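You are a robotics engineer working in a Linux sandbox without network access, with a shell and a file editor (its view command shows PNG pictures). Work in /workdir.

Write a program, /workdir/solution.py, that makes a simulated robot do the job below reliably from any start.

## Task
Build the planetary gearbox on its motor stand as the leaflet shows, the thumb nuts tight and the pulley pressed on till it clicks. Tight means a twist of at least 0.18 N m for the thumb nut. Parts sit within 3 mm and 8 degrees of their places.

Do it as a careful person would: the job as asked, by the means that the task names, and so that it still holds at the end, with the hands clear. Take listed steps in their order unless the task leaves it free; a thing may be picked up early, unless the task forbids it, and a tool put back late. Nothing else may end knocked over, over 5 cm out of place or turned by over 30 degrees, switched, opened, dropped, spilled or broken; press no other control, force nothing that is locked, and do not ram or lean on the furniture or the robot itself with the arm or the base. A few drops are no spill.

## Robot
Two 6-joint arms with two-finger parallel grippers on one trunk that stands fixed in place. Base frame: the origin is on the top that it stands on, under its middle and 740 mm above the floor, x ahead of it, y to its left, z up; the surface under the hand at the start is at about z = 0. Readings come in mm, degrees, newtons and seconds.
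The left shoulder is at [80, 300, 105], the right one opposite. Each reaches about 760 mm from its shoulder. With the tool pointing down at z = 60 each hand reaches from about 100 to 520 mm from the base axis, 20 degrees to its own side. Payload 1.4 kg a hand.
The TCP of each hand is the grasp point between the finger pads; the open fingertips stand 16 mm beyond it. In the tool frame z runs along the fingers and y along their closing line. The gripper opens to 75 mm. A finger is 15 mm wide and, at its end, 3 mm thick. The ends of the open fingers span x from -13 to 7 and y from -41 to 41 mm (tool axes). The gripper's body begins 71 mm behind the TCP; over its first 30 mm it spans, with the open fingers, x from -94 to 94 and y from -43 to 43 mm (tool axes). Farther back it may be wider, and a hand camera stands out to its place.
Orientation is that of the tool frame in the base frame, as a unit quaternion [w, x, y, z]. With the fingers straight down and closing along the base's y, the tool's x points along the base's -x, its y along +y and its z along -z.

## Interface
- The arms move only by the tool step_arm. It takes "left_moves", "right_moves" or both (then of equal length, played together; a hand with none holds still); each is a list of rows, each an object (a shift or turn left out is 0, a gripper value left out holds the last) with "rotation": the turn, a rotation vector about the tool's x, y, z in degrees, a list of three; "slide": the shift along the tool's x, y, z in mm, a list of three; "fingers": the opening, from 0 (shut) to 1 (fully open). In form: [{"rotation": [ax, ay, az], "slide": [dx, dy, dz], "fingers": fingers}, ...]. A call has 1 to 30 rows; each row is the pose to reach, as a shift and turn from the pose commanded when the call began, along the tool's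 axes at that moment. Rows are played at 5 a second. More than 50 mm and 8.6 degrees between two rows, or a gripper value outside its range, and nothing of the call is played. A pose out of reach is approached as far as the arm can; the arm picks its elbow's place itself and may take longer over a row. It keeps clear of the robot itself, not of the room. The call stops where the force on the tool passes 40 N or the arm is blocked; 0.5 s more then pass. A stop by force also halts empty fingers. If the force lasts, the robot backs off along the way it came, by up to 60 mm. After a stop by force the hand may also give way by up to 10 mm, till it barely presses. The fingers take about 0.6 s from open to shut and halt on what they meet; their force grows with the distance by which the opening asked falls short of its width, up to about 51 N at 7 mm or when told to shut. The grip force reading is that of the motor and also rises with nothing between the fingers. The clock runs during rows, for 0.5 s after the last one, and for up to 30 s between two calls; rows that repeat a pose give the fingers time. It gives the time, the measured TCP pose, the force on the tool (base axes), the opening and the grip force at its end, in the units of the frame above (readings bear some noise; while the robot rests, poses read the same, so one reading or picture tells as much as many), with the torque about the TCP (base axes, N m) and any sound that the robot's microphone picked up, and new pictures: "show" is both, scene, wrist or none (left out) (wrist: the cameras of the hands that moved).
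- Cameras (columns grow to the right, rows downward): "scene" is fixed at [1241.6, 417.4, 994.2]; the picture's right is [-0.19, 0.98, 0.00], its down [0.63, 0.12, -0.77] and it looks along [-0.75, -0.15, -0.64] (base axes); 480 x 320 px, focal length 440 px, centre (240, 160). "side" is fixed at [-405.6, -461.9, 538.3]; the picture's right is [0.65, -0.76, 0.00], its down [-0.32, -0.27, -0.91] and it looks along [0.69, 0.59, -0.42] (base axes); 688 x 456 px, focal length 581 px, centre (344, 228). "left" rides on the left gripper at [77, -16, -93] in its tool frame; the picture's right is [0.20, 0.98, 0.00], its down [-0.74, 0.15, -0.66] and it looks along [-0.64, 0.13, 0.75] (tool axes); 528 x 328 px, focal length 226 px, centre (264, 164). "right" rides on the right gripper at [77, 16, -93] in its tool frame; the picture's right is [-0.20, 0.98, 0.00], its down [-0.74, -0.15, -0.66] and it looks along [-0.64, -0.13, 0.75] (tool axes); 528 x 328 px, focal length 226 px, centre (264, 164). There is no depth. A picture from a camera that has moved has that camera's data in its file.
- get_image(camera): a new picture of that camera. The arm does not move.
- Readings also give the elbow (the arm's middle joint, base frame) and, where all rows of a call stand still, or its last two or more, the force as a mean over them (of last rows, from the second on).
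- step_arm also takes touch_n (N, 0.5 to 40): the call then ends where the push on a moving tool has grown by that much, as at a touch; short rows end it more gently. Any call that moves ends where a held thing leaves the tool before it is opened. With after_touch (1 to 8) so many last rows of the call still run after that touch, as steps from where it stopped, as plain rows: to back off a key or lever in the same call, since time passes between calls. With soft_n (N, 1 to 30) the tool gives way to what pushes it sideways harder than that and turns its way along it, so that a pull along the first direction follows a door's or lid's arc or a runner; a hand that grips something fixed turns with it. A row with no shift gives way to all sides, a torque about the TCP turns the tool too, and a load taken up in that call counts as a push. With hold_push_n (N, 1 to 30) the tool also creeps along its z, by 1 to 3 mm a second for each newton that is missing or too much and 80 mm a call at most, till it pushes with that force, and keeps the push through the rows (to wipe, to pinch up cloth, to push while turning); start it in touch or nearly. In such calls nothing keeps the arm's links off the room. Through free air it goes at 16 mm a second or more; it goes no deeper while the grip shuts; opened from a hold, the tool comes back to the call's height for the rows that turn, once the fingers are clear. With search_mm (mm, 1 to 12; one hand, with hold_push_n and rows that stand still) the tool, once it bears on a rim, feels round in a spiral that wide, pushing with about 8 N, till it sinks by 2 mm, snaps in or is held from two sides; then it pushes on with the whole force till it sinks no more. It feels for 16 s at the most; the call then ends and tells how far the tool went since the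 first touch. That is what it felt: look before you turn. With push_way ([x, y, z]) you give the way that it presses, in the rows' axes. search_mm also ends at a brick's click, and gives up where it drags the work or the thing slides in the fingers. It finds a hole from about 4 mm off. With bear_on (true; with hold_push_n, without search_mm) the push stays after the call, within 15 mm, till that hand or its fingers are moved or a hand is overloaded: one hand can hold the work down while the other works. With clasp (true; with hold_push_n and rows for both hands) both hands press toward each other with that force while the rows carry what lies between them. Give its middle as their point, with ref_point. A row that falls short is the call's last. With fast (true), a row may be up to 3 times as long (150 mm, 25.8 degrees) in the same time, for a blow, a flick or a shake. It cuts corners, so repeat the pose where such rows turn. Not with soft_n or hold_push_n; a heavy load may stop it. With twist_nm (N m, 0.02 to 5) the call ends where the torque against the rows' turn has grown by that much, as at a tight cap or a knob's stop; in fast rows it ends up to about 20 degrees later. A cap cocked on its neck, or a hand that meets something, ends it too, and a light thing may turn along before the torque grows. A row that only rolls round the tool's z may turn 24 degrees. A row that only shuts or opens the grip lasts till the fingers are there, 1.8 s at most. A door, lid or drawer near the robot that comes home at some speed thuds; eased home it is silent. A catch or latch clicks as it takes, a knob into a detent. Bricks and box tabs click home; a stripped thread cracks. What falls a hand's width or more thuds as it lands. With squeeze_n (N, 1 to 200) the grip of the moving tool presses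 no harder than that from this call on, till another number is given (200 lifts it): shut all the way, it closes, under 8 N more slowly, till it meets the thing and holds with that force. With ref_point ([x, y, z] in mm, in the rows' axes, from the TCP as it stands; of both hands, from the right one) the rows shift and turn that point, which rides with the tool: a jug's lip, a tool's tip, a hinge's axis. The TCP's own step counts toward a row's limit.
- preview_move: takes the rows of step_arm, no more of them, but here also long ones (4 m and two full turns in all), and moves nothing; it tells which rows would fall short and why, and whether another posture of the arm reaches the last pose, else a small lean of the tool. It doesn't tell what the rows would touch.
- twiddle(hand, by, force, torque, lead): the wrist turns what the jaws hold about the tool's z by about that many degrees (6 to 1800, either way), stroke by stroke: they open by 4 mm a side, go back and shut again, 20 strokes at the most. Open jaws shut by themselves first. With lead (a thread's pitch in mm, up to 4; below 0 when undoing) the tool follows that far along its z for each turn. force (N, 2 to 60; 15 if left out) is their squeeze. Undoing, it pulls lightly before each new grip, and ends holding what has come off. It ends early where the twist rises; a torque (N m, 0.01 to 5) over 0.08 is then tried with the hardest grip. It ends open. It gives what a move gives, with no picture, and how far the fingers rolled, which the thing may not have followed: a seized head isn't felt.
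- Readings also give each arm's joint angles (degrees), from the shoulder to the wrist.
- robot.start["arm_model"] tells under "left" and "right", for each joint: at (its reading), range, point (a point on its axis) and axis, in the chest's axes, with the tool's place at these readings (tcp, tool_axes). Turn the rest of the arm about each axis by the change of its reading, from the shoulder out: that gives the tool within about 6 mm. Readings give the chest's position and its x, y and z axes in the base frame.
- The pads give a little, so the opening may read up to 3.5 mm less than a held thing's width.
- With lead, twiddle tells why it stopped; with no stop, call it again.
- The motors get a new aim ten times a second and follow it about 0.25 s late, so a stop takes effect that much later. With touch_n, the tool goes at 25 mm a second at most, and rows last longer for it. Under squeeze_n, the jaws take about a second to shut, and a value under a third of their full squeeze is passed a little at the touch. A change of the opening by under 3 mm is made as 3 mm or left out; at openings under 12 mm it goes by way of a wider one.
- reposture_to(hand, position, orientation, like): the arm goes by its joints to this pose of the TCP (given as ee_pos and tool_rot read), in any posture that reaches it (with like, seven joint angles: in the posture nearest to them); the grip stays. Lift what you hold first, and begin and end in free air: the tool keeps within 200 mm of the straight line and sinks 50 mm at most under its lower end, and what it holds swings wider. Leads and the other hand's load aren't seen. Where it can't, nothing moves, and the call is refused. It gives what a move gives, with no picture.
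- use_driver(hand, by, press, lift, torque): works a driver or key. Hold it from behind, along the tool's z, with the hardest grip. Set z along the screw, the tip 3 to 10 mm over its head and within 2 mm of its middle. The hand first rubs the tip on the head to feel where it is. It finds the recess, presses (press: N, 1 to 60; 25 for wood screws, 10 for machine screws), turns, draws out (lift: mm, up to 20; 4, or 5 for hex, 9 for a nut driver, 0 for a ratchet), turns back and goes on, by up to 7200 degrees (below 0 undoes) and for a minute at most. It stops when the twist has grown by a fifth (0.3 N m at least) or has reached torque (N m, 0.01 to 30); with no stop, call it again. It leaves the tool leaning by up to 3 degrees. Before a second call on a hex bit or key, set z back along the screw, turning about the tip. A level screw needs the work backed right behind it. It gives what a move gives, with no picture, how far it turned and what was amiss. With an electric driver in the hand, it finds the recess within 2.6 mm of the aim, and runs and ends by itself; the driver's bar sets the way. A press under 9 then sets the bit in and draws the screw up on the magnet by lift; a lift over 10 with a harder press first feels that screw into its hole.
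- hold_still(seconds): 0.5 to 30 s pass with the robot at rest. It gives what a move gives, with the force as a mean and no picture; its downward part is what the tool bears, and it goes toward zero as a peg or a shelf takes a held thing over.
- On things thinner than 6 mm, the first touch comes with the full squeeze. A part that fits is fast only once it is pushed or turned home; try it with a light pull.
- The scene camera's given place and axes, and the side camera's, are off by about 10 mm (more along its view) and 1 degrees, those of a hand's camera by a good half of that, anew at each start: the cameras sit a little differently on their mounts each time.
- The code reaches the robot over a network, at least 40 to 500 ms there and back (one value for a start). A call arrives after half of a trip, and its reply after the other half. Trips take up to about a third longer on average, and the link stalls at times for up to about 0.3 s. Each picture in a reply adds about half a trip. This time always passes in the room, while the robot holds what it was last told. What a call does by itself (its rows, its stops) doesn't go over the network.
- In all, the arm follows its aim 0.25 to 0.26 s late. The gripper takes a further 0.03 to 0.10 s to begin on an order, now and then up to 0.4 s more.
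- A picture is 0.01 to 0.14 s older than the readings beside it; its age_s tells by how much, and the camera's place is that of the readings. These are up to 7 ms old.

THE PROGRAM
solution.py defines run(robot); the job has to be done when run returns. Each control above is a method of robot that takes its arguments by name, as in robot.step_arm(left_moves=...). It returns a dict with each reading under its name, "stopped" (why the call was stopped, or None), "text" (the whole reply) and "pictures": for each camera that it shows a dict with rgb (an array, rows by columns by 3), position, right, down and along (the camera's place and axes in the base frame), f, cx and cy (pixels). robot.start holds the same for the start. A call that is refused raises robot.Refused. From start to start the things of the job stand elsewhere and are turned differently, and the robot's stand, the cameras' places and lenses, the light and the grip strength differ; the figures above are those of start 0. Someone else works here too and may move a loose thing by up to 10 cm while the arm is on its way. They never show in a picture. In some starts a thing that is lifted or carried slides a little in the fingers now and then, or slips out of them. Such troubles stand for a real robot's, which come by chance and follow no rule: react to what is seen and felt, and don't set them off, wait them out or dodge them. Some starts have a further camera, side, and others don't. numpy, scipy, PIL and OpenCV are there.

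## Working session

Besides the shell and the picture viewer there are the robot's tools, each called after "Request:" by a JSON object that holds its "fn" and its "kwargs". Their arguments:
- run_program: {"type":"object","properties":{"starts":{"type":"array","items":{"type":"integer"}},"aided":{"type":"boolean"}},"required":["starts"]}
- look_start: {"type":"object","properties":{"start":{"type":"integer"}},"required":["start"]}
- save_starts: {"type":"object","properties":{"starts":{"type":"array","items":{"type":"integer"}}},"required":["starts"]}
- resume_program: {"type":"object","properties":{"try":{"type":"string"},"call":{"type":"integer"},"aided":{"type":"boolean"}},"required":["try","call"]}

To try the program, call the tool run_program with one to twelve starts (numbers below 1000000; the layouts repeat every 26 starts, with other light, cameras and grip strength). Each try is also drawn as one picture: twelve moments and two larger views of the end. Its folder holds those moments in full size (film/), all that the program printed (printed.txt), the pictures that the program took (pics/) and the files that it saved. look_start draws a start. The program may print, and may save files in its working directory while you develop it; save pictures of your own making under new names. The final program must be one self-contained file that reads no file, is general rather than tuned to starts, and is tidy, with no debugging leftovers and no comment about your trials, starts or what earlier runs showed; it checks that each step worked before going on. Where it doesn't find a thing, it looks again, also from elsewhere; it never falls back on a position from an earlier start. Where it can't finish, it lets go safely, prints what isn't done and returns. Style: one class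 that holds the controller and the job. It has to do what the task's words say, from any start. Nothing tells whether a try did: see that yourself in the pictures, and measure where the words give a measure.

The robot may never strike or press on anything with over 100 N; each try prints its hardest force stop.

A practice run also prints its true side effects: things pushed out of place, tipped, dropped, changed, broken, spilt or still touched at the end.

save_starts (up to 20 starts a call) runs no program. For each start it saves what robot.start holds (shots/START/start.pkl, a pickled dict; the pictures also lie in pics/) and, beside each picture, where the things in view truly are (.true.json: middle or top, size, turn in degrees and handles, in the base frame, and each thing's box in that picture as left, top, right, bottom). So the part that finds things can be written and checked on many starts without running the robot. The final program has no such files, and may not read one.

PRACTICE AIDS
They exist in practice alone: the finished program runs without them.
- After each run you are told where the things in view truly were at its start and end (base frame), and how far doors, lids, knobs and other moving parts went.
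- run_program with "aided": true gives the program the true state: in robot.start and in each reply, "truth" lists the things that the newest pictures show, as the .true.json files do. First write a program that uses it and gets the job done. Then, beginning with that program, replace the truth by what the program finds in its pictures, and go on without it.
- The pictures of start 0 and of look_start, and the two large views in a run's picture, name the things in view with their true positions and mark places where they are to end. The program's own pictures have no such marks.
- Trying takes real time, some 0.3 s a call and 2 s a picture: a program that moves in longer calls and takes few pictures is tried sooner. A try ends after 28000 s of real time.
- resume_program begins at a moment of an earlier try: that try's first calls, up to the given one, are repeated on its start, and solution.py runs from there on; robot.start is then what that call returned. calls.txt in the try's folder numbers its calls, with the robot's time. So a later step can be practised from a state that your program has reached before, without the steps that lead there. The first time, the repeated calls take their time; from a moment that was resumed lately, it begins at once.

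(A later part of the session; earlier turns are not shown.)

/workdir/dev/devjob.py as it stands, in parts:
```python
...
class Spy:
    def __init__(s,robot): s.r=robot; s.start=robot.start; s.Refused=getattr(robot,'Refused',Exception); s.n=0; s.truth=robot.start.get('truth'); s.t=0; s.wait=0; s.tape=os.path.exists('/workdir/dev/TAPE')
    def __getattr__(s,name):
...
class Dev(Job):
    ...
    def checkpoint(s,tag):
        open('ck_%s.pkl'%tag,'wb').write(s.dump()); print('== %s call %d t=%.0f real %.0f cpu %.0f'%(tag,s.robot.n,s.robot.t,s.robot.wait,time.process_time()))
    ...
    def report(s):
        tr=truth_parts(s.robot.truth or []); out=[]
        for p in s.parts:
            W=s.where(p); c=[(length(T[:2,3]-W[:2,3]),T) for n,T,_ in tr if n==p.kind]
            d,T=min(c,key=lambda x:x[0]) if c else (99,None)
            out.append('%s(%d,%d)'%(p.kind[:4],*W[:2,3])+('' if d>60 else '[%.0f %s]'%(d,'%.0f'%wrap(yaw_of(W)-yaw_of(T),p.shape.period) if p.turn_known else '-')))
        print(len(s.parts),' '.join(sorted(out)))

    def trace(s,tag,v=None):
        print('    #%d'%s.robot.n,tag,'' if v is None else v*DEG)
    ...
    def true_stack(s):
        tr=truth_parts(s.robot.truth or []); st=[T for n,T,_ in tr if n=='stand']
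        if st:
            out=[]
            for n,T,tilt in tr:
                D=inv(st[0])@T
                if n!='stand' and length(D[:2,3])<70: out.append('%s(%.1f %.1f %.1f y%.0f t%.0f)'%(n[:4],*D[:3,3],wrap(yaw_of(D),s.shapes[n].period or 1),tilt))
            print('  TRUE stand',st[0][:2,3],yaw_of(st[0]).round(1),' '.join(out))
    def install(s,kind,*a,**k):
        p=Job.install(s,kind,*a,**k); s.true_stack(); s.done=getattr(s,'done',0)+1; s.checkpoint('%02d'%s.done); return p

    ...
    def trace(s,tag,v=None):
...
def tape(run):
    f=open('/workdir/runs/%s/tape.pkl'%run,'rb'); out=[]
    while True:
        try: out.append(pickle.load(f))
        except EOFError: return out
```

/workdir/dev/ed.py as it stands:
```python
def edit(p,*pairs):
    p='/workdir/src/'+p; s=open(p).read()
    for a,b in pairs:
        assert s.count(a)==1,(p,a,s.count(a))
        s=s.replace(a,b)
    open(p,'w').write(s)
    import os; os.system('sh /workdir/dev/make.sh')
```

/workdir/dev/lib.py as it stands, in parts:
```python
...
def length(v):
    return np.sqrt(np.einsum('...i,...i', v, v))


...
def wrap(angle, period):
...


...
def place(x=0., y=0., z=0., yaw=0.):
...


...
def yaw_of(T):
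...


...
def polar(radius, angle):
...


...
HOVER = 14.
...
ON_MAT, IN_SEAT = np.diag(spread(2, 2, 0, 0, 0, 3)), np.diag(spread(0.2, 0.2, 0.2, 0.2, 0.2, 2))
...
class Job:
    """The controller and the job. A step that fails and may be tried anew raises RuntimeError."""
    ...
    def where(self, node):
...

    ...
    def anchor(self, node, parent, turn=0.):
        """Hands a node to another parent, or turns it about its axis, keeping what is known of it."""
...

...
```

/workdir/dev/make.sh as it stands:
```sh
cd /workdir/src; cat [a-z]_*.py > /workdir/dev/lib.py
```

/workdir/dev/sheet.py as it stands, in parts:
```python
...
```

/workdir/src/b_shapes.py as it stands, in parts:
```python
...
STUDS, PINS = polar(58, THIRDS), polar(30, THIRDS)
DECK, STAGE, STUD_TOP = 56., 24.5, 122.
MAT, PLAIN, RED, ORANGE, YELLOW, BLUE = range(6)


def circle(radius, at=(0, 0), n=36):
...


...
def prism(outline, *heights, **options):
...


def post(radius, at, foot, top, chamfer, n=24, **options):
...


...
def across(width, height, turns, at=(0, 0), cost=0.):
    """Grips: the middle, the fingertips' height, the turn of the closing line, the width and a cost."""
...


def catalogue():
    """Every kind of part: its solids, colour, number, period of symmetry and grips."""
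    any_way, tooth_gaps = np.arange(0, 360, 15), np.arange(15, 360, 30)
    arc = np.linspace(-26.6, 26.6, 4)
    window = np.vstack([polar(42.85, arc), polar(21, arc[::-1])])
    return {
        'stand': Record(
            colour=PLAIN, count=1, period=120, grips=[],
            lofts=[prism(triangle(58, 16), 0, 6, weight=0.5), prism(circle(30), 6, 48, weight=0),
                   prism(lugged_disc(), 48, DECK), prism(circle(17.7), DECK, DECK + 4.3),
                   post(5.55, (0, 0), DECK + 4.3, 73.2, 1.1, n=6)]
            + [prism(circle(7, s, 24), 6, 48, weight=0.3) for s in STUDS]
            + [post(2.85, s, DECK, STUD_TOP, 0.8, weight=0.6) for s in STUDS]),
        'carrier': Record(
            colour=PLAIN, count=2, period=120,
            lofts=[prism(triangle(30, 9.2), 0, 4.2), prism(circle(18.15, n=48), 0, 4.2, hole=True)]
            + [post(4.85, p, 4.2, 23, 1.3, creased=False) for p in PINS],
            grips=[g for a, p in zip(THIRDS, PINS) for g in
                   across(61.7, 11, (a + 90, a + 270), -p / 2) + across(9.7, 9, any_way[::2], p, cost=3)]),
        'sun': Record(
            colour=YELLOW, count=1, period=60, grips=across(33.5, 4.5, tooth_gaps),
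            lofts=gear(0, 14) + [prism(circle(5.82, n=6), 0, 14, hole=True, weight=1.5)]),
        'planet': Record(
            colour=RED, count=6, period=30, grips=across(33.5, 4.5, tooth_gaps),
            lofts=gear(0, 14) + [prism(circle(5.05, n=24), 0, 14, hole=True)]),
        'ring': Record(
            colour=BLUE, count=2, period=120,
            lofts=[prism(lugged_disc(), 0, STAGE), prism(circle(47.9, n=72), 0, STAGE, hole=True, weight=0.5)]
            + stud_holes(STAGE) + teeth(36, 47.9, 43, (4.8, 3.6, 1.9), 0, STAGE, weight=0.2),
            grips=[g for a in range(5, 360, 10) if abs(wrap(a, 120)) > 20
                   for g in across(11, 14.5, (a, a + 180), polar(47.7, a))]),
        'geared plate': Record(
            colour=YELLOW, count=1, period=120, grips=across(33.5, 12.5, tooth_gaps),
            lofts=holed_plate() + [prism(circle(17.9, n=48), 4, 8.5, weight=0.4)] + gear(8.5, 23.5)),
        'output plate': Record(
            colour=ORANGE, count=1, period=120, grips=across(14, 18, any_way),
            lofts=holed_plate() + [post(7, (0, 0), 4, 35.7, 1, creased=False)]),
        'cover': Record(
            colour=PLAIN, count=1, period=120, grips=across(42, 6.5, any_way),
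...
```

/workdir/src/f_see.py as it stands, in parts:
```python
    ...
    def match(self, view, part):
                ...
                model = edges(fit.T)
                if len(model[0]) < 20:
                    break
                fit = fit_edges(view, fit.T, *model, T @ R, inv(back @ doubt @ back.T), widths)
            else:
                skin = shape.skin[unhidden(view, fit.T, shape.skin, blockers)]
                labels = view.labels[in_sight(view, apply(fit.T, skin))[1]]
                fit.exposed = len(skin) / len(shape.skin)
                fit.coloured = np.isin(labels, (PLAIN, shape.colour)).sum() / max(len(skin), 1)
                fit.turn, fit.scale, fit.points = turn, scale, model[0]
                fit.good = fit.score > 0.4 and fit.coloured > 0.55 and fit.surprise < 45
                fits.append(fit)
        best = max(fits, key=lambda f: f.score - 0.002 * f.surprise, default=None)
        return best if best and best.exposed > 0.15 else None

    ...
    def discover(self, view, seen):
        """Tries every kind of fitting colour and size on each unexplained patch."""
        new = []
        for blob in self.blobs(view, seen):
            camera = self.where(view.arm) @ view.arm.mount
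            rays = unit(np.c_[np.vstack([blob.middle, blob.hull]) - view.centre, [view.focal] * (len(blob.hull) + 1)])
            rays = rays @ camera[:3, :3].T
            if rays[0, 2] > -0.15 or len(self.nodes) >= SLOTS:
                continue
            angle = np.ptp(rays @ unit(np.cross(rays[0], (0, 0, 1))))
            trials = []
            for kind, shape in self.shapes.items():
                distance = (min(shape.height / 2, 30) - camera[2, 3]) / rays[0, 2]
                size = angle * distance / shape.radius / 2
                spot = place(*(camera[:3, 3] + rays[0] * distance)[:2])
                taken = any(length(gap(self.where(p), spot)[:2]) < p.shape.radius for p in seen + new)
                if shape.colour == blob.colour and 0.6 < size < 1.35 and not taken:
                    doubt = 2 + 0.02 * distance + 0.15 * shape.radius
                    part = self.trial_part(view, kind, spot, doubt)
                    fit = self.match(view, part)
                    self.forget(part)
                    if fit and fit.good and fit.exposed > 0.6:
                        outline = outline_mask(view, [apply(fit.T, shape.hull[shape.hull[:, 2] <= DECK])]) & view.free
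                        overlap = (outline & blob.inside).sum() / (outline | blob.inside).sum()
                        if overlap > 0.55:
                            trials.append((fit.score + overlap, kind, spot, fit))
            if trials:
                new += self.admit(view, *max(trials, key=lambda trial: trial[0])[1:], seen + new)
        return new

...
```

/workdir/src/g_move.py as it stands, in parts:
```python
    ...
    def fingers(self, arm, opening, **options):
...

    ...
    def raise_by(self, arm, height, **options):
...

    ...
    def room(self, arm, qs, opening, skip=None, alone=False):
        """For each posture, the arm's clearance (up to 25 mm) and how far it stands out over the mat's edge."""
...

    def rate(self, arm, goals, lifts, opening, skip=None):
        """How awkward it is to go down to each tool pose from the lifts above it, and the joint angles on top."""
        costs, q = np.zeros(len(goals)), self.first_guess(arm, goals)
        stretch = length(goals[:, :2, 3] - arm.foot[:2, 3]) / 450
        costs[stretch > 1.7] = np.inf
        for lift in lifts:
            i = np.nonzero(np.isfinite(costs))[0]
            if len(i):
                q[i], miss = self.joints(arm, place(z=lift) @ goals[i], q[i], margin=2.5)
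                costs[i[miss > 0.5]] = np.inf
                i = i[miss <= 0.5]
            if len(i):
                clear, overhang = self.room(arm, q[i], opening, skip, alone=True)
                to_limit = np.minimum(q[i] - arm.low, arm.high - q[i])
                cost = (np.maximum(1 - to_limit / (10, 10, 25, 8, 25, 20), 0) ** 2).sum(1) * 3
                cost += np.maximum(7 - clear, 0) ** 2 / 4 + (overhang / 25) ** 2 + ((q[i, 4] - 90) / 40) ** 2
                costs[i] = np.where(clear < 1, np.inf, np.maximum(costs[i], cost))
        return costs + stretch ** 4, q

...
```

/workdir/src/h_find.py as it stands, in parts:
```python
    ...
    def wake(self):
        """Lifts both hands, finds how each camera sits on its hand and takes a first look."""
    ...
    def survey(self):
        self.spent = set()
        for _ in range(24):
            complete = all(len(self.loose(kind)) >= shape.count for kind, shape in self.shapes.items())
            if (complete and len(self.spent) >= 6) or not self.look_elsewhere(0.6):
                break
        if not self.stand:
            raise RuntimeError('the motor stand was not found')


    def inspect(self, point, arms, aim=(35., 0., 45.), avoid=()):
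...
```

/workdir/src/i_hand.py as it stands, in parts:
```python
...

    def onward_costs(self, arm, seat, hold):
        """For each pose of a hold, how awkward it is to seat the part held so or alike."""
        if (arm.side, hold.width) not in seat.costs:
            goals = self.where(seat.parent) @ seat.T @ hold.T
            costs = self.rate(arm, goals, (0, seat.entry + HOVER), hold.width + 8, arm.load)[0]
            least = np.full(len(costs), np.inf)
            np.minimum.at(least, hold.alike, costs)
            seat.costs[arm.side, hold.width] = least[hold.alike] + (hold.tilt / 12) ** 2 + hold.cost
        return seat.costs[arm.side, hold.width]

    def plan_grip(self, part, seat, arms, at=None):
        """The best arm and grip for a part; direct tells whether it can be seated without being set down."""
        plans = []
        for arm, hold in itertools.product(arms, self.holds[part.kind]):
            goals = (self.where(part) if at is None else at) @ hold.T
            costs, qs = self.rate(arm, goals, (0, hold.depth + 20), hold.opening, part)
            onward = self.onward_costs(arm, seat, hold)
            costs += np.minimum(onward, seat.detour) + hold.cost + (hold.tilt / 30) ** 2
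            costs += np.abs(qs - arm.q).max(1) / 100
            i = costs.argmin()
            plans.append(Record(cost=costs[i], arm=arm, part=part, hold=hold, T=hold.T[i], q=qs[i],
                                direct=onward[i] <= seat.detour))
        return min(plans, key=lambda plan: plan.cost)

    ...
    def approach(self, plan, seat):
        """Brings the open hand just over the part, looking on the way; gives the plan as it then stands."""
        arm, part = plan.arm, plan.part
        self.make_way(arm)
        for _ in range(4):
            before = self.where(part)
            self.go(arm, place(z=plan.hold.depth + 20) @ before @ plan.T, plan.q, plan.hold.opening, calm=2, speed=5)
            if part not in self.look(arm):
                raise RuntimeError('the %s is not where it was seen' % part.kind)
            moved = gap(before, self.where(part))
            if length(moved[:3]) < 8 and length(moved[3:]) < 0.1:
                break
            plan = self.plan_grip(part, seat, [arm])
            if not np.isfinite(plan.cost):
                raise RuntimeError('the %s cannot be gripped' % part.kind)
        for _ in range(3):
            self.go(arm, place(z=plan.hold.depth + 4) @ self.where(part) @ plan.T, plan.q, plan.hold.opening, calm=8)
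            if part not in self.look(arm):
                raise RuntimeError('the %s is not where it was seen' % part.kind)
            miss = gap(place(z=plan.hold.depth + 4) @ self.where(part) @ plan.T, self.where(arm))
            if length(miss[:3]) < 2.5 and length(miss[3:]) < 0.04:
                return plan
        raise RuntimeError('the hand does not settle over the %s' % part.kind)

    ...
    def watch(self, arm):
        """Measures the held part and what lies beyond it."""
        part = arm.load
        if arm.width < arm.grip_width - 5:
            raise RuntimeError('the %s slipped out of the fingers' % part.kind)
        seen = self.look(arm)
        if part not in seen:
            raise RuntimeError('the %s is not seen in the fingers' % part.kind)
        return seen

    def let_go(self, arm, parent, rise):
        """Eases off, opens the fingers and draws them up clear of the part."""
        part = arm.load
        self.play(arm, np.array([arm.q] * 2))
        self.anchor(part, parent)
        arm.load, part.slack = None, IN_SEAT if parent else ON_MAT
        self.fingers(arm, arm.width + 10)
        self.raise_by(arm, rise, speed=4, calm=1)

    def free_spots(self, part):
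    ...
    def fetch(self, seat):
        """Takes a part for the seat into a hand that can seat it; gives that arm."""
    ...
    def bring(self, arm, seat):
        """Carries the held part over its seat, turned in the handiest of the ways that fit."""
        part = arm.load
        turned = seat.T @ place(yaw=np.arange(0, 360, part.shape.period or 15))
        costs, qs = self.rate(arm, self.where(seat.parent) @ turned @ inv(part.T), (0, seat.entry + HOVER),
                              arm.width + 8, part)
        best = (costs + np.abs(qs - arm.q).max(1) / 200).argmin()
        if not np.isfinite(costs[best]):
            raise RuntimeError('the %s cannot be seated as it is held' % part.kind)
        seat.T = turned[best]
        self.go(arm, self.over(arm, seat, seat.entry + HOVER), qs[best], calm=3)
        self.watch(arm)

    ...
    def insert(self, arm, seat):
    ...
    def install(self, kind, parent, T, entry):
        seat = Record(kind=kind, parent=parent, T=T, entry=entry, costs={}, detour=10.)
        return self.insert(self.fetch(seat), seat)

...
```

```bash
cd /workdir; python3 - <<'E'
import sys; sys.path.insert(0,'/workdir/dev')
from ed import edit
edit('b_shapes.py',("colour=YELLOW, count=1, period=60, grips=across(33.5, 4.5, tooth_gaps),","colour=YELLOW, count=1, period=60, grips=gear_grips,"),
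("colour=RED, count=6, period=30, grips=across(33.5, 4.5, tooth_gaps),","colour=RED, count=6, period=30, grips=gear_grips,"),
("    arc = np.linspace","    gear_grips = across(33.5, 4.5, tooth_gaps) + across(33.5, 7.5, tooth_gaps, cost=0.7)\n    arc = np.linspace"),
("""                   for g in across(11, 14.5, (a, a + 180), polar(47.7, a))]),""","""                   for z, cost in ((13, 0), (17.5, 1.5)) for g in across(11, z, (a, a + 180), polar(47.7, a), cost)]),"""))
edit('i_hand.py',('''    def onward_costs(self, arm, seat, hold):
        """For each pose of a hold, how awkward it is to seat the part held so or alike."""
        if (arm.side, hold.width) not in seat.costs:
            goals = self.where(seat.parent) @ seat.T @ hold.T
            costs = self.rate(arm, goals, (0, seat.entry + HOVER), hold.width + 8, arm.load)[0]
            least = np.full(len(costs), np.inf)
            np.minimum.at(least, hold.alike, costs)
            seat.costs[arm.side, hold.width] = least[hold.alike] + (hold.tilt / 12) ** 2 + hold.cost
        return seat.costs[arm.side, hold.width]
''','''    def weigh_seat(self, seat):
        """Notes for each arm and grip how much more awkward than the best it is to seat the part held so or alike."""
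        costs = {}
        for arm, hold in itertools.product(self.arms, self.holds[seat.kind]):
            goals = self.where(seat.parent) @ seat.T @ hold.T
            least = np.full(len(goals), np.inf)
            np.minimum.at(least, hold.alike, self.rate(arm, goals, (0, seat.entry + HOVER), hold.width + 3)[0])
            costs[arm.side, hold.width] = least[hold.alike] + (hold.tilt / 12) ** 2 + hold.cost
        best = min(costs, key=lambda key: costs[key].min())
        if not np.isfinite(costs[best].min()):
            raise RuntimeError('the seat of the %s is out of reach' % seat.kind)
        seat.costs = {key: cost - costs[best].min() for key, cost in costs.items()}
        seat.builder = self.arms[best[0] == 'right']
'''),
("onward = self.onward_costs(arm, seat, hold)","onward = seat.costs[arm.side, hold.width]"),
("""        part = arm.load
        builder = min(self.arms, key=lambda a: min(self.onward_costs(a, seat, h).min() for h in self.holds[part.kind]))
""","""        part, builder = arm.load, seat.builder
"""),
("""        while True:
            plan = min(""","""        self.weigh_seat(seat)
        while True:
            plan = min("""),
("""                              arm.width + 8, part)""","""                              arm.width + 3, part)"""),
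("entry=entry, costs={}, detour=10.)","entry=entry, detour=8.)"),
("""        self.anchor(part, parent)
        arm.load, part.slack = None, IN_SEAT if parent else ON_MAT
        self.fingers(arm, arm.width + 10)
        self.raise_by(arm, rise, speed=4, calm=1)
""","""        opening = next((arm.width + more for more in (14, 11, 8)
                        if self.room(arm, arm.q[None], arm.width + more, part)[0] > 1.5), arm.width + 5.5)
        self.anchor(part, parent)
        arm.load, part.slack = None, IN_SEAT if parent else ON_MAT
        self.fingers(arm, opening)
        self.raise_by(arm, rise, speed=3, calm=1)
"""))
edit('g_move.py',("np.where(clear < 1, np.inf,","np.where(clear < 0.3, np.inf,"))
E
python3 - <<'E'
import sys; sys.path.insert(0,'/workdir/dev')
from devjob import *
class R: start=pickle.load(open('/workdir/shots/1/start.pkl','rb'))
os.chdir('/tmp')
j=Dev(R(),'/workdir/runs/018_start1/ck_01.pkl')
seat=Record(kind='sun',parent=j.stand,T=place(z=DECK+4.3),entry=13,detour=8.)
h=j.holds['sun'][0]; a=j.arms[0]
g=j.stand.T@seat.T@h.T
c,q=j.rate(a,g,(0,),h.width+3); cl=j.room(a,q,h.width+3)[0]
print(c.reshape(-1,7)); print(cl.reshape(-1,7))
E
```

```text
[[  inf   inf  8.78  8.26  8.62  9.05  9.23]
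 [  inf   inf  7.04  8.04  8.43  8.7   9.24]
 [  inf  7.48  7.48  6.55  5.33   inf   inf]
 [  inf  7.5   7.64  6.63  6.19   inf   inf]
 [  inf   inf   inf   inf   inf   inf   inf]
 [  inf   inf   inf   inf   inf   inf   inf]
 [  inf   inf   inf   inf   inf   inf   inf]
 [  inf   inf   inf   inf   inf   inf   inf]
 [  inf   inf  9.54   inf   inf   inf   inf]
 [  inf   inf  8.14  8.56  8.51  8.61  9.78]
 [  inf  7.57  6.63  6.08  5.4    inf   inf]
 [  inf  8.57  8.71  7.48  6.25   inf   inf]
 [  inf  9.54  7.28  7.23  7.91  8.82  9.23]
 [  inf  9.89  5.94  6.77  7.74  8.46  8.87]
 [10.67  6.57  5.78  5.4   4.25   inf   inf]
 [10.75  6.92  6.3   5.76  5.06   inf   inf]
 [  inf   inf   inf   inf   inf   inf   inf]
 [  inf   inf   inf   inf   inf   inf   inf]
 [  inf   inf   inf   inf   inf   inf   inf]
 [  inf   inf   inf   inf   inf   inf   inf]
 [  inf  9.63  8.19   inf   inf   inf   inf]
 [  inf  8.83  6.75  7.29  7.88  8.45  9.28]
 [  inf  6.55  6.01  5.15  4.3    inf   inf]
 [  inf  8.07  7.22  6.53  4.88   inf   inf]]
[[-4.21  0.07  1.14  1.33  1.2   1.06  1.  ]
 [-3.46 -0.09  1.79  1.45  1.36  1.34  1.23]
 [-2.25  1.61  1.64  2.07  2.74 -0.71 -4.84]
 [-2.2   1.61  1.59  2.05  2.53 -0.75 -4.64]
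 [-3.48 -2.12 -4.44 -2.78 -1.24 -1.02 -0.71]
 [-1.47 -1.9  -3.56 -3.02 -1.87 -1.42 -1.61]
 [13.39 15.74 16.96 18.06 11.84  4.57  4.1 ]
 [-8.74  1.51  7.18  7.66  6.72  1.53  1.06]
 [-3.48 -0.2   1.58  4.96  4.83  5.13  3.07]
 [-2.94  0.09  1.39  1.29  1.41  1.52  1.41]
 [-2.37  1.58  1.94  2.21  2.61 -0.73 -4.93]
 [-2.41  1.22  1.17  1.61  2.12 -0.89 -4.78]
 [-2.64  0.89  1.68  1.7   1.45  1.14  1.  ]
 [-2.79  0.78  2.23  1.92  1.61  1.42  1.36]
 [ 0.56  1.96  2.31  2.56  3.28  0.25 -2.93]
 [ 0.54  1.82  2.1   2.42  3.07  0.21 -2.91]
 [-2.81 -1.46 -3.62 -1.05 -1.04 -1.33 -0.05]
 [-1.47 -1.62 -3.56 -3.02 -2.07 -1.1  -1.28]
 [13.39 18.49 19.72 20.84 14.11  6.23  4.78]
 [-6.4   2.21  9.66  9.62  7.89  3.42  1.62]
 [-2.21  1.12  2.1   5.97  7.08  5.13  2.89]
 [-2.25  1.13  1.9   1.76  1.64  1.58  1.59]
 [ 0.3   1.97  2.19  2.61  3.14  0.05 -3.57]
 [-0.24  1.39  1.71  1.98  2.72  0.19 -3.67]]
```

```bash
cd /workdir; python3 - <<'E'
import sys; sys.path.insert(0,'/workdir/dev')
from ed import edit
edit('g_move.py',("def rate(self, arm, goals, lifts, opening, skip=None):","def rate(self, arm, goals, lifts, opening, skip=None, least=0.3):"),("np.where(clear < 0.3, np.inf,","np.where(clear < least, np.inf,"))
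s=open('src/i_hand.py').read()
s=s[:s.index("    def install(")]+'''    def next_seat(self):
        kind, base, at, height, turn, entry = LEAFLET[len(self.built) - 1]
        parent = self.built[base]
        if kind in ('planet', 'carrier'):
            turn += wrap(yaw_of(self.stand.T) - yaw_of(self.where(parent)), self.shapes[kind].period)
        return Record(kind=kind, parent=parent, T=place(*at, height, turn), entry=entry, detour=8.)

    def install(self):
        seat = self.next_seat()
        self.built.append(self.insert(self.fetch(seat), seat))
'''
open('src/i_hand.py','w').write(s)
edit('i_hand.py',("arm.width + 3, part)","arm.width + 3, part, least=-3)"))
edit('b_shapes.py',("MAT, PLAIN, RED,",'''# The leaflet's steps: the part, which earlier one carries it (0 is the stand), where on that one, how high and how
# turned, and how far above its seat it begins to engage. Carriers and planets are turned relative to the stand.
LEAFLET = [('carrier', 0, (0, 0), DECK, 60, 4.3), ('sun', 0, (0, 0), DECK + 4.3, 0, 13),
           *[('planet', 1, pin, 4.3, 15, 18.7) for pin in PINS], ('ring', 0, (0, 0), DECK, 0, 66),
           ('geared plate', 1, (0, 0), 18.5, 0, 4.5), ('carrier', 7, (0, 0), 4.5, 60, 19),
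           *[('planet', 8, pin, 4.3, 15, 18.7) for pin in PINS], ('ring', 0, (0, 0), DECK + STAGE, 0, 41.5),
           ('output plate', 8, (0, 0), 18.5, 0, 4.5), ('cover', 0, (0, 0), DECK + 2 * STAGE, 0, 17),
           *[('nut', 0, stud, 110, 0, 12) for stud in STUDS],
           ('bearing', 14, (0, 0), 5, 0, 24), ('pulley', 13, (0, 0), 21, 0, 15)]
MAT, PLAIN, RED,'''))
edit('h_find.py',("""            raise RuntimeError('the motor stand was not found')
""","""            raise RuntimeError('the motor stand was not found')
        self.built = [self.stand]
"""))
p='/workdir/dev/devjob.py'; s=open(p).read()
a=s.index("    def install("); b=s.index("\n",s.index("\n",a)+1)
s=s[:a]+"    def install(s):\n        Job.install(s); s.true_stack(); s.checkpoint('%02d'%(len(s.built)-1))"+s[b:]
s+='''
def resume(robot,table):
    st=int(os.getcwd().split('start')[-1])
    if st in table:
        j=Dev(robot,'/workdir/runs/%03d_start%d/ck_%s.pkl'%(table[st][0],st,table[st][1]))
        if not hasattr(j,'built'): j.built=[j.stand]+[p for p in j.parts if p.parent is j.stand]
    else:
        j=Dev(robot); j.wake(); j.survey(); j.report(); j.checkpoint('survey')
    return j
'''
open(p,'w').write(s)
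E
cat > solution.py <<'E'
import sys; sys.path.insert(0,'/workdir/dev')
from devjob import *
def run(robot):
    j=resume(robot,{1:(18,'01'),0:(18,'01')})
    try:
        while len(j.built)<15: j.install()
    except Exception: traceback.print_exc(file=sys.stdout,limit=-3); j.checkpoint('fail')
E
rm dev/TAPE
```

```text
(no output)
```

Request:
{"fn": "resume_program", "kwargs": {"try": "018_start1", "call": 55, "aided": true}}

```text
start 1: the program ran to its end; ended at 409 s after 147 calls; force stops 0; side effects: none; picture: runs/019_start1/film.png
truly, at the start (base frame, mm): gearbox motor stand middle [331.0, 153.0, 61.0], turned 114.0 degrees; planet carrier middle [253.0, 536.0, 12.0], turned 26.0 degrees; sun gear middle [206.0, 160.0, 7.0], turned 91.0 degrees; planet gear middle [135.0, -35.0, 7.0], turned -115.0 degrees; planet gear middle [149.0, -220.0, 7.0], turned -5.0 degrees; planet gear middle [449.0, -128.0, 7.0], turned 22.0 degrees; ring gear middle [473.0, 332.0, 12.0], turned -104.0 degrees; geared carrier plate middle [418.0, 656.0, 12.0], turned -168.0 degrees; planet carrier middle [386.0, 472.0, 12.0], turned 170.0 degrees; planet gear middle [325.0, 299.0, 7.0], turned -119.0 degrees; planet gear middle [121.0, 42.0, 7.0], turned -85.0 degrees; planet gear middle [494.0, -19.0, 7.0], turned -109.0 degrees; ring gear middle [257.0, 397.0, 12.0], turned -179.0 degrees; output plate middle [244.0, 664.0, 18.0], turned 148.0 degrees; gearbox cover middle [385.0, -25.0, 7.0], turned -87.0 degrees; ball bearing middle [49.0, -90.0, 5.0], turned -70.0 degrees
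truly, at the end (base frame, mm): gearbox motor stand middle [333.0, 153.0, 61.0], turned 115.0 degrees; planet carrier middle [335.0, 161.0, 68.0], turned -8.0 degrees; sun gear middle [328.0, 162.0, 68.0], turned 108.0 degrees; planet gear middle [309.0, 138.0, 68.0], turned 27.0 degrees; planet gear middle [149.0, -220.0, 7.0], turned -5.0 degrees; planet gear middle [449.0, -128.0, 7.0], turned 22.0 degrees; ring gear middle [473.0, 332.0, 12.0], turned -104.0 degrees; geared carrier plate middle [418.0, 656.0, 12.0], turned -168.0 degrees; planet carrier middle [386.0, 472.0, 12.0], turned 170.0 degrees; planet gear middle [357.0, 158.0, 68.0], turned -122.0 degrees; planet gear middle [316.0, 190.0, 68.0], turned -120.0 degrees; planet gear middle [494.0, -19.0, 7.0], turned -109.0 degrees; ring gear middle [321.0, 163.0, 68.0], turned -5.0 degrees; output plate middle [244.0, 664.0, 18.0], turned 148.0 degrees; gearbox cover middle [385.0, -25.0, 7.0], turned -87.0 degrees; ball bearing middle [49.0, -90.0, 5.0], turned -70.0 degrees
rue [ 0.4   1.1  22.7  -1.07]
    #155 line up [-0.16  0.01 21.56  0.22 -0.05 -0.07] true [-0.24  0.34 22.7  -1.07]
    #156 sink 13.6 [ 0.64  0.05 13.52 -0.16 -0.21 -0.06] 
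    #157 sink 5.5 [-0.19  0.2   6.06 -0.19  0.14  0.08] 
    #158 sink -1.9 [-0.83 -0.51 -0.35 -0.3   0.16  0.18] 
    #159 sink -3.0 [-0.7   0.23 -0.26  0.06  0.2   0.08] 
    #160 seen [-0.68  0.13  0.01  0.14  0.38  0.18] true [-0.24  0.34  0.7  -0.07]
    #164 free [-0.62  0.22  0.06  0.41  0.23  0.32] true [-0.24  0.34  0.7  -0.07]
  TRUE stand [326.73 162.59] -66.0 carr(-0.1 1.0 56.0 y58 t0) sun(-0.3 0.4 61.0 y-5 t0) plan(14.3 -25.8 61.0 y-14 t0) plan(16.5 25.8 61.0 y14 t0) plan(-29.4 1.3 61.0 y-15 t0)
== 05 call 164 t=325 real 254 cpu 22
  grasp ring left at [260. 395.] cost 2.2 tilt 10 direct True q [-25. -20. 138.  67. 102.  98.]
    width 9.0 inhand [-0.19  0.29  0.92 -0.12  0.03  0.18]
   look 66 BAD ['carrier 0.58 c0.55 s1 e0.2 x1.2']
   look 67 BAD ['carrier 0.52 c0.55 s0 e0.2 x1.2']
    #179 line up [-0.27  0.07 68.24 -0.34  0.25  0.18] true [-0.76  0.08 68.    1.  ]
    #180 sink 60.2 [-0.41 -0.92 59.07 -0.18 -0.44 -0.14] 
    #181 sink 51.1 [-0.04 -0.37 50.53 -0.12 -0.09 -0.13] 
    #182 sink 42.5 [-0.73 -0.44 42.46 -0.15  0.04  0.13] 
    #183 sink 34.5 [-0.15 -0.78 33.49  0.   -0.16 -0.  ] 
    #184 sink 25.5 [-0.92 -1.36 24.54  0.03 -0.18  0.25] 
    #185 sink 16.5 [-0.37 -1.1  14.66 -0.06 -0.14  0.25] 
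    #186 sink 6.7 [-0.42 -0.8   5.36 -0.17 -0.08 -0.  ] 
    #187 sink -2.6 [-1.44 -0.75 -0.53  0.14  0.28  0.09] 
    #188 sink -3.0 [-0.36  0.38 -0.34  0.14  0.29 -0.06] 
    #189 seen [ 0.61  0.31 -0.24  0.09  0.27  0.72] true [1.08 0.18 0.   0.  ]
    #193 free [ 0.38  0.22 -0.24  0.13  0.2   0.82] true [1.08 0.18 0.   0.  ]
  TRUE stand [328.56 162.52] -65.0 carr(0.0 -1.1 56.0 y57 t0) sun(0.2 -0.7 61.0 y-7 t0) plan(14.0 -28.1 61.0 y-13 t0) plan(16.1 23.9 61.0 y-12 t0) plan(-30.2 0.2 61.0 y-10 t0) ring(-0.4 -1.0 56.0 y-0 t0)
== 06 call 193 t=392 real 378 cpu 28
Traceback (most recent call last):
  File "/workdir/dev/lib.py", line 1551, in install
    self.built.append(self.insert(self.fetch(seat), seat))
                                  ~~~~~~~~~~^^^^^^
  File "/workdir/dev/lib.py", line 1454, in fetch
    plan = self.approach(plan, seat)
  File "/workdir/dev/lib.py", line 1365, in approach
    raise RuntimeError('the hand does not settle over the %s' % part.kind)
RuntimeError: the hand does not settle over the geared plate
== fail call 202 t=409 real 390 cpu 29
```

```bash
cd /workdir; cut -c1-150 runs/019_start1/printed.txt | head -75; ls runs/019_start1/look | tail -3; python3 dev/sheet.py view/a.png 1 1 0 runs/019_start1/look/069.jpg $(ls runs/019_start1/look/* | tail -1)
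```

```text
  grasp sun left at [213. 159.] cost 0.8 tilt 0 direct True q [ 49.  -1. 127.  56.  92. -28.]
    width 32.5 inhand [ 0.02  0.58 -0.38  0.11  0.14  0.2 ]
    #69 line up [-0.44  0.55 15.9   0.11 -0.07 -0.2 ] true [ 0.49  0.02 15.7   0.  ]
    #71 line up [-0.59 -0.08 15.82  0.09  0.08 -0.19] true [-0.32 -0.57 15.7   0.  ]
    #73 line up [ 0.65  0.45 15.93 -0.04 -0.31  0.09] true [ 1.3   0.61 15.7   0.  ]
    #75 line up [ 0.27 -0.07 15.9  -0.04  0.03 -0.09] true [ 0.49  0.02 15.7   0.  ]
    #76 sink 7.9 [ 0.7  -0.49  9.1  -0.13 -0.08  0.15] 
    #77 sink 1.1 [ 0.05 -0.73  0.85  0.22 -0.01  0.04] 
    #78 sink -3.0 [ 0.22 -0.78  0.47 -0.5   0.1   0.02] 
    #79 seen [-0.17 -0.18  0.45 -0.37 -0.02 -0.11] true [0.49 0.02 0.7  0.  ]
    #83 free [-0.19 -0.09  0.42 -0.03 -0.07 -0.1 ] true [0.49 0.02 0.7  0.  ]
  TRUE stand [326.73 162.59] -66.0 carr(0.3 -0.3 56.0 y57 t0) sun(-0.3 0.4 61.0 y0 t0)
== 02 call 83 t=161 real 57 cpu 7
  grasp planet left at [333. 297.] cost 0.4 tilt 0 direct True q [  1.  13. 112.  57.  92.  -0.]
    width 32.8 inhand [-0.57  0.86  0.06  0.14 -0.16  0.29]
    #97 line up [-0.77 -0.78 19.9   0.21  0.28 -0.12] true [-0.47 -0.24 20.7   0.29]
    #99 line up [-0.56  0.65 23.15  0.1   0.03  0.04] true [ 0.15  0.55 23.7   0.29]
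    #101 line up [ 0.46 -0.36 21.1   0.03 -0.08  0.06] true [ 0.93 -0.08 22.7   0.29]
    #103 line up [-0.26  0.44 21.97  0.04  0.07 -0.17] true [ 0.15  0.55 23.7   0.29]
    #104 sink 13.7 [ 0.26 -0.96 13.89 -0.03  0.    0.05] 
    #105 sink 5.9 [-0.14  0.08  5.67  0.06 -0.07 -0.18] 
    #106 sink -2.3 [ 0.15 -0.17 -0.79 -0.1  -0.08  0.04] 
    #107 sink -3.0 [ 0.14 -0.81 -0.6  -0.1  -0.08 -0.19] 
    #108 seen [ 0.16 -0.35 -0.52 -0.01  0.01  0.08] true [ 0.31 -0.86  0.7   0.29]
    #112 free [ 0.23 -0.26 -0.64  0.32  0.06 -0.07] true [ 0.31 -0.86  0.7   0.29]
  TRUE stand [326.73 162.59] -66.0 carr(-0.6 0.1 56.0 y57 t0) sun(-0.3 0.4 61.0 y-6 t0) plan(16.5 25.8 61.0 y-15 t0)
== 03 call 112 t=221 real 122 cpu 14
  grasp planet left at [126.  41.] cost 0.6 tilt 0 direct True q [ 69.  10. 116.  56.  92.  42.]
    width 32.8 inhand [-0.42  0.73 -0.79  0.04  0.21  0.31]
    #126 line up [ 1.43 -1.17 21.99 -0.16 -0.05 -0.39] true [ 1.5  -0.69 23.7  -0.06]
    #128 line up [-0.09  0.01 21.08  0.06  0.02  0.46] true [-0.72 -0.47 22.7   0.94]
    #129 sink 13.1 [-0.07  0.07 13.22 -0.22 -0.16 -0.12] 
    #130 sink 5.2 [ 0.59 -0.47  6.29 -0.04 -0.32 -0.11] 
    #131 sink -1.7 [ 0.19 -0.17 -0.73 -0.13 -0.18 -0.27] 
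    #132 sink -3.0 [-0.05  0.02 -0.95  0.09 -0.23  0.05] 
    #133 seen [-0.19  0.38 -0.63  0.18 -0.14  0.09] true [ 0.24  1.3   0.7  -1.06]
    #137 free [-0.34  0.39 -0.32 -0.04 -0.01  0.05] true [ 0.24  1.3   0.7  -1.06]
  TRUE stand [326.73 162.59] -66.0 carr(-0.5 0.0 56.0 y58 t0) sun(-0.3 0.4 61.0 y-4 t0) plan(15.2 25.3 61.0 y-14 t0) plan(-31.2 2.2 61.0 y-15 t0)
== 04 call 137 t=270 real 182 cpu 18
  grasp planet left at [139. -38.] cost 0.8 tilt 0 direct True q [ 78.  28.  90.  63.  91. -10.]
    width 32.8 inhand [ 0.33 -0.83  0.24 -0.02  0.13 -0.47]
   look 57 BAD ['sun 0.46 c0.52 s0 e0.2 x1.4']
    #151 line up [-0.25 -0.58 21.91 -0.18  0.1   0.08] true [ 0.52 -0.31 22.7  -1.07]
    #153 line up [ 0.16  0.74 22.32  0.1   0.02 -0.14] true [ 0.4   1.1  22.7  -1.07]
    #155 line up [-0.16  0.01 21.56  0.22 -0.05 -0.07] true [-0.24  0.34 22.7  -1.07]
    #156 sink 13.6 [ 0.64  0.05 13.52 -0.16 -0.21 -0.06] 
    #157 sink 5.5 [-0.19  0.2   6.06 -0.19  0.14  0.08] 
    #158 sink -1.9 [-0.83 -0.51 -0.35 -0.3   0.16  0.18] 
    #159 sink -3.0 [-0.7   0.23 -0.26  0.06  0.2   0.08] 
    #160 seen [-0.68  0.13  0.01  0.14  0.38  0.18] true [-0.24  0.34  0.7  -0.07]
    #164 free [-0.62  0.22  0.06  0.41  0.23  0.32] true [-0.24  0.34  0.7  -0.07]
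  TRUE stand [326.73 162.59] -66.0 carr(-0.1 1.0 56.0 y58 t0) sun(-0.3 0.4 61.0 y-5 t0) plan(14.3 -25.8 61.0 y-14 t0) plan(16.5 25.8 61.0 y14 t0) plan
== 05 call 164 t=325 real 254 cpu 22
  grasp ring left at [260. 395.] cost 2.2 tilt 10 direct True q [-25. -20. 138.  67. 102.  98.]
    width 9.0 inhand [-0.19  0.29  0.92 -0.12  0.03  0.18]
   look 66 BAD ['carrier 0.58 c0.55 s1 e0.2 x1.2']
   look 67 BAD ['carrier 0.52 c0.55 s0 e0.2 x1.2']
    #179 line up [-0.27  0.07 68.24 -0.34  0.25  0.18] true [-0.76  0.08 68.    1.  ]
    #180 sink 60.2 [-0.41 -0.92 59.07 -0.18 -0.44 -0.14] 
    #181 sink 51.1 [-0.04 -0.37 50.53 -0.12 -0.09 -0.13] 
    #182 sink 42.5 [-0.73 -0.44 42.46 -0.15  0.04  0.13] 
    #183 sink 34.5 [-0.15 -0.78 33.49  0.   -0.16 -0.  ] 
    #184 sink 25.5 [-0.92 -1.36 24.54  0.03 -0.18  0.25] 
    #185 sink 16.5 [-0.37 -1.1  14.66 -0.06 -0.14  0.25] 
    #186 sink 6.7 [-0.42 -0.8   5.36 -0.17 -0.08 -0.  ] 
    #187 sink -2.6 [-1.44 -0.75 -0.53  0.14  0.28  0.09] 
    #188 sink -3.0 [-0.36  0.38 -0.34  0.14  0.29 -0.06] 
    #189 seen [ 0.61  0.31 -0.24  0.09  0.27  0.72] true [1.08 0.18 0.   0.  ]
    #193 free [ 0.38  0.22 -0.24  0.13  0.2   0.82] true [1.08 0.18 0.   0.  ]
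  TRUE stand [328.56 162.52] -65.0 carr(0.0 -1.1 56.0 y57 t0) sun(0.2 -0.7 61.0 y-7 t0) plan(14.0 -28.1 61.0 y-13 t0) plan(16.1 23.9 61.0 y-12 t0) pla
== 06 call 193 t=392 real 378 cpu 28
Traceback (most recent call last):
  File "/workdir/dev/lib.py", line 1551, in install
    self.built.append(self.insert(self.fetch(seat), seat))
                                  ~~~~~~~~~~^^^^^^
071.jpg
072.jpg
073.jpg
```

View /workdir/view/a.png

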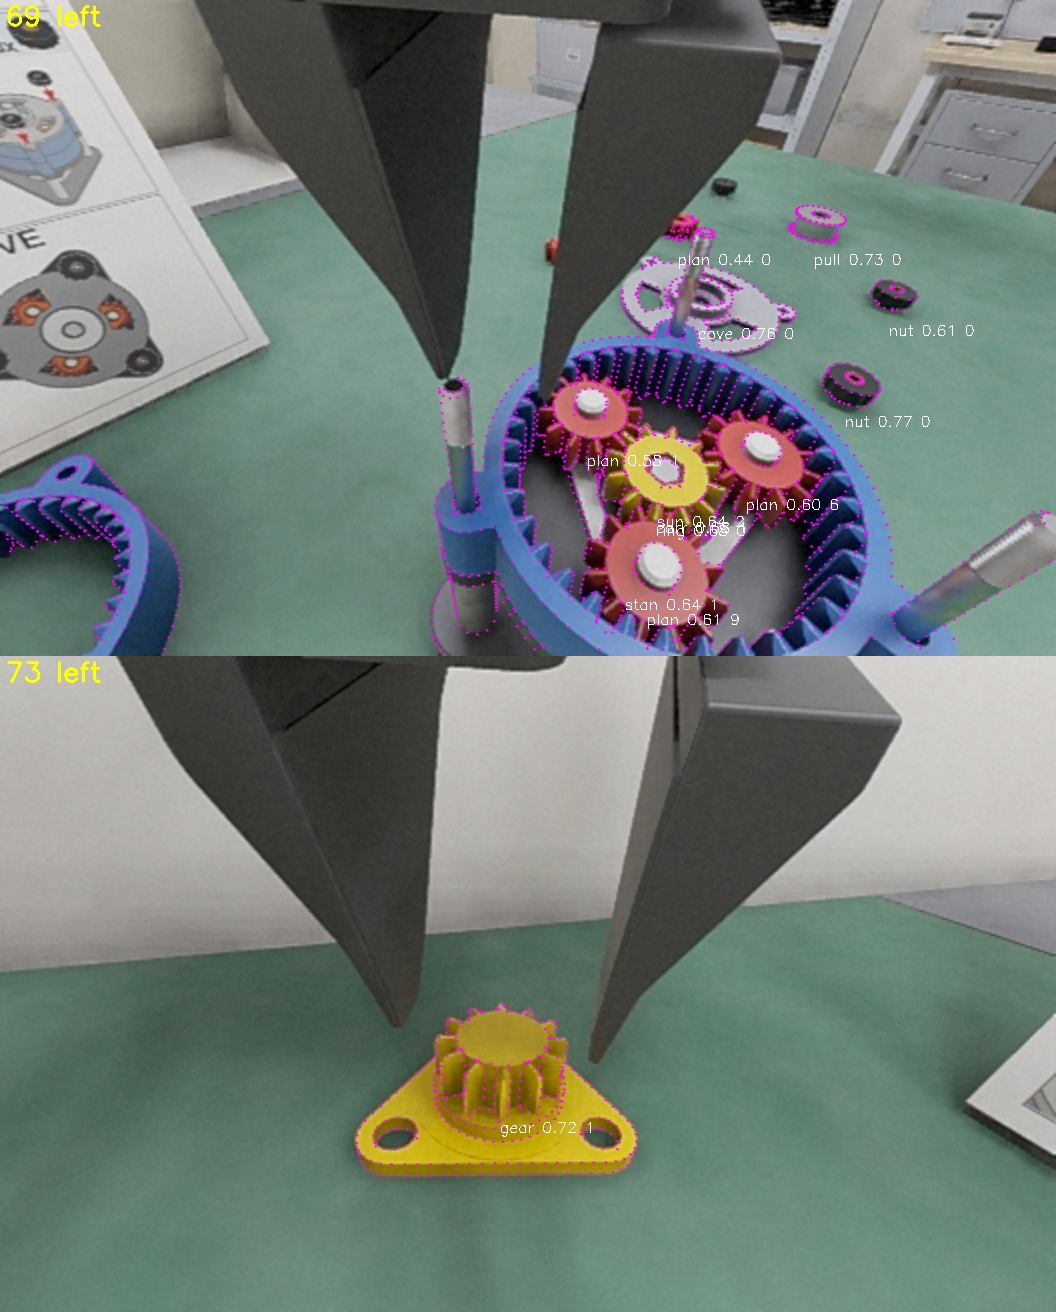

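```bash
cd /workdir; python3 - <<'E'
import sys; sys.path.insert(0,'/workdir/dev')
from ed import edit
edit('i_hand.py',("""        for _ in range(3):
            self.go(arm, place(z=plan.hold.depth + 4) @ self.where(part) @ plan.T, plan.q, plan.hold.opening, calm=8)
""","""        for calm in 8, 12, 16, 20:
            self.go(arm, place(z=plan.hold.depth + 5) @ self.where(part) @ plan.T, plan.q, plan.hold.opening, calm=calm)
"""),
("""            miss = gap(place(z=plan.hold.depth + 4) @ self.where(part) @ plan.T, self.where(arm))
            if length(miss[:3]) < 2.5 and length(miss[3:]) < 0.04:
""","""            miss = gap(place(z=plan.hold.depth + 5) @ self.where(part) @ plan.T, self.where(arm))
            if calm > 8: self.trace('settle', miss)
            if length(miss[:3] * (1, 1, 0.6)) < 2 + calm / 8 and length(miss[3:]) < 0.05:
"""))
edit('b_shapes.py',("prism(circle(17.7), DECK, DECK + 4.3)","prism(circle(17.7), DECK, DECK + 4.5)"),("post(5.55, (0, 0), DECK + 4.3,","post(5.55, (0, 0), DECK + 4.5,"),
("DECK, 60, 4.3), ('sun', 0, (0, 0), DECK + 4.3, 0, 13)","DECK, 60, 4.5), ('sun', 0, (0, 0), DECK + 4.5, 0, 13)"))
E
sed -i "s/{1:(18,'01'),0:(18,'01')}/{1:(19,'06')}/" solution.py
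```

```text
(no output)
```

Request:
{"fn": "resume_program", "kwargs": {"try": "019_start1", "call": 193, "aided": true}}

```text
start 1: the program ran to its end; ended at 420 s after 12 calls; force stops 0; side effects: gb middle is still touched; picture: runs/020_start1/film.png
truly, at the start (base frame, mm): gearbox motor stand middle [331.0, 153.0, 61.0], turned 114.0 degrees; planet carrier middle [253.0, 536.0, 12.0], turned 26.0 degrees; sun gear middle [206.0, 160.0, 7.0], turned 91.0 degrees; planet gear middle [135.0, -35.0, 7.0], turned -115.0 degrees; planet gear middle [149.0, -220.0, 7.0], turned -5.0 degrees; planet gear middle [449.0, -128.0, 7.0], turned 22.0 degrees; ring gear middle [473.0, 332.0, 12.0], turned -104.0 degrees; geared carrier plate middle [418.0, 656.0, 12.0], turned -168.0 degrees; planet carrier middle [386.0, 472.0, 12.0], turned 170.0 degrees; planet gear middle [325.0, 299.0, 7.0], turned -119.0 degrees; planet gear middle [121.0, 42.0, 7.0], turned -85.0 degrees; planet gear middle [494.0, -19.0, 7.0], turned -109.0 degrees; ring gear middle [257.0, 397.0, 12.0], turned -179.0 degrees; output plate middle [244.0, 664.0, 18.0], turned 148.0 degrees; gearbox cover middle [385.0, -25.0, 7.0], turned -87.0 degrees; ball bearing middle [49.0, -90.0, 5.0], turned -70.0 degrees
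truly, at the end (base frame, mm): gearbox motor stand middle [333.0, 153.0, 61.0], turned 115.0 degrees; planet carrier middle [335.0, 161.0, 68.0], turned -8.0 degrees; sun gear middle [328.0, 162.0, 68.0], turned 108.0 degrees; planet gear middle [309.0, 138.0, 68.0], turned 27.0 degrees; planet gear middle [149.0, -220.0, 7.0], turned -5.0 degrees; planet gear middle [449.0, -128.0, 7.0], turned 22.0 degrees; ring gear middle [473.0, 332.0, 12.0], turned -104.0 degrees; geared carrier plate middle [325.0, 171.0, 106.0], turned 113.0 degrees; planet carrier middle [386.0, 472.0, 12.0], turned 170.0 degrees; planet gear middle [357.0, 158.0, 68.0], turned -122.0 degrees; planet gear middle [316.0, 190.0, 68.0], turned -120.0 degrees; planet gear middle [494.0, -19.0, 7.0], turned -109.0 degrees; ring gear middle [321.0, 163.0, 68.0], turned -5.0 degrees; output plate middle [244.0, 664.0, 18.0], turned 148.0 degrees; gearbox cover middle [385.0, -25.0, 7.0], turned -87.0 degrees; ball bearing middle [49.0, -90.0, 5.0], turned -70.0 degrees
  grasp geared plate left at [438. 654.] cost 5.6 tilt 20 direct True q [-42.  49.  53.  60.  97.  11.]
    width 32.5 inhand [ 1.76 -0.39  1.26 -0.13 -0.22 -0.08]
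   look 73 BAD ['geared plate 0.71 c0.55 s0 e0.9 x1.8', 'sun 0.35 c0.82 s0 e0.3 x1.5']
Traceback (most recent call last):
  File "/workdir/dev/devjob.py", line 98, in bring
    s.seat_now=seat; s.part_now=arm.load; Job.bring(s,arm,seat)
                                          ~~~~~~~~~^^^^^^^^^^^^
  File "/workdir/dev/lib.py", line 1485, in bring
    self.watch(arm)
    ~~~~~~~~~~^^^^^
  File "/workdir/dev/lib.py", line 1393, in watch
    raise RuntimeError('the %s is not seen in the fingers' % part.kind)
RuntimeError: the geared plate is not seen in the fingers
== fail call 205 t=420 real 24 cpu 5
```

```bash
cd /workdir; python3 - <<'E'
import sys; sys.path.insert(0,'/workdir/dev')
from ed import edit
edit('b_shapes.py',("MAT, PLAIN, RED, ORANGE, YELLOW, BLUE = range(6)\n","MAT, PLAIN, RED, ORANGE, YELLOW, BLUE = range(6)\nKINDRED = {PLAIN: [PLAIN], RED: [RED], BLUE: [BLUE], ORANGE: [ORANGE, YELLOW], YELLOW: [YELLOW, ORANGE]}\n"))
edit('f_see.py',("""                fit.coloured = np.isin(labels, (PLAIN, shape.colour)).sum() / max(len(skin), 1)
""","""                fitting = labels != MAT if part.parent else np.isin(labels, [PLAIN] + KINDRED[shape.colour])
                fit.coloured, fit.pure = np.array([fitting.sum(), (labels == shape.colour).sum()]) / max(len(skin), 1)
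"""),
("if shape.colour == blob.colour and","if blob.colour in KINDRED[shape.colour] and"),
("trials.append((fit.score + overlap, kind, spot, fit))","trials.append((fit.score + overlap + 0.3 * fit.pure, kind, spot, fit))"))
E
```

```text
(no output)
```

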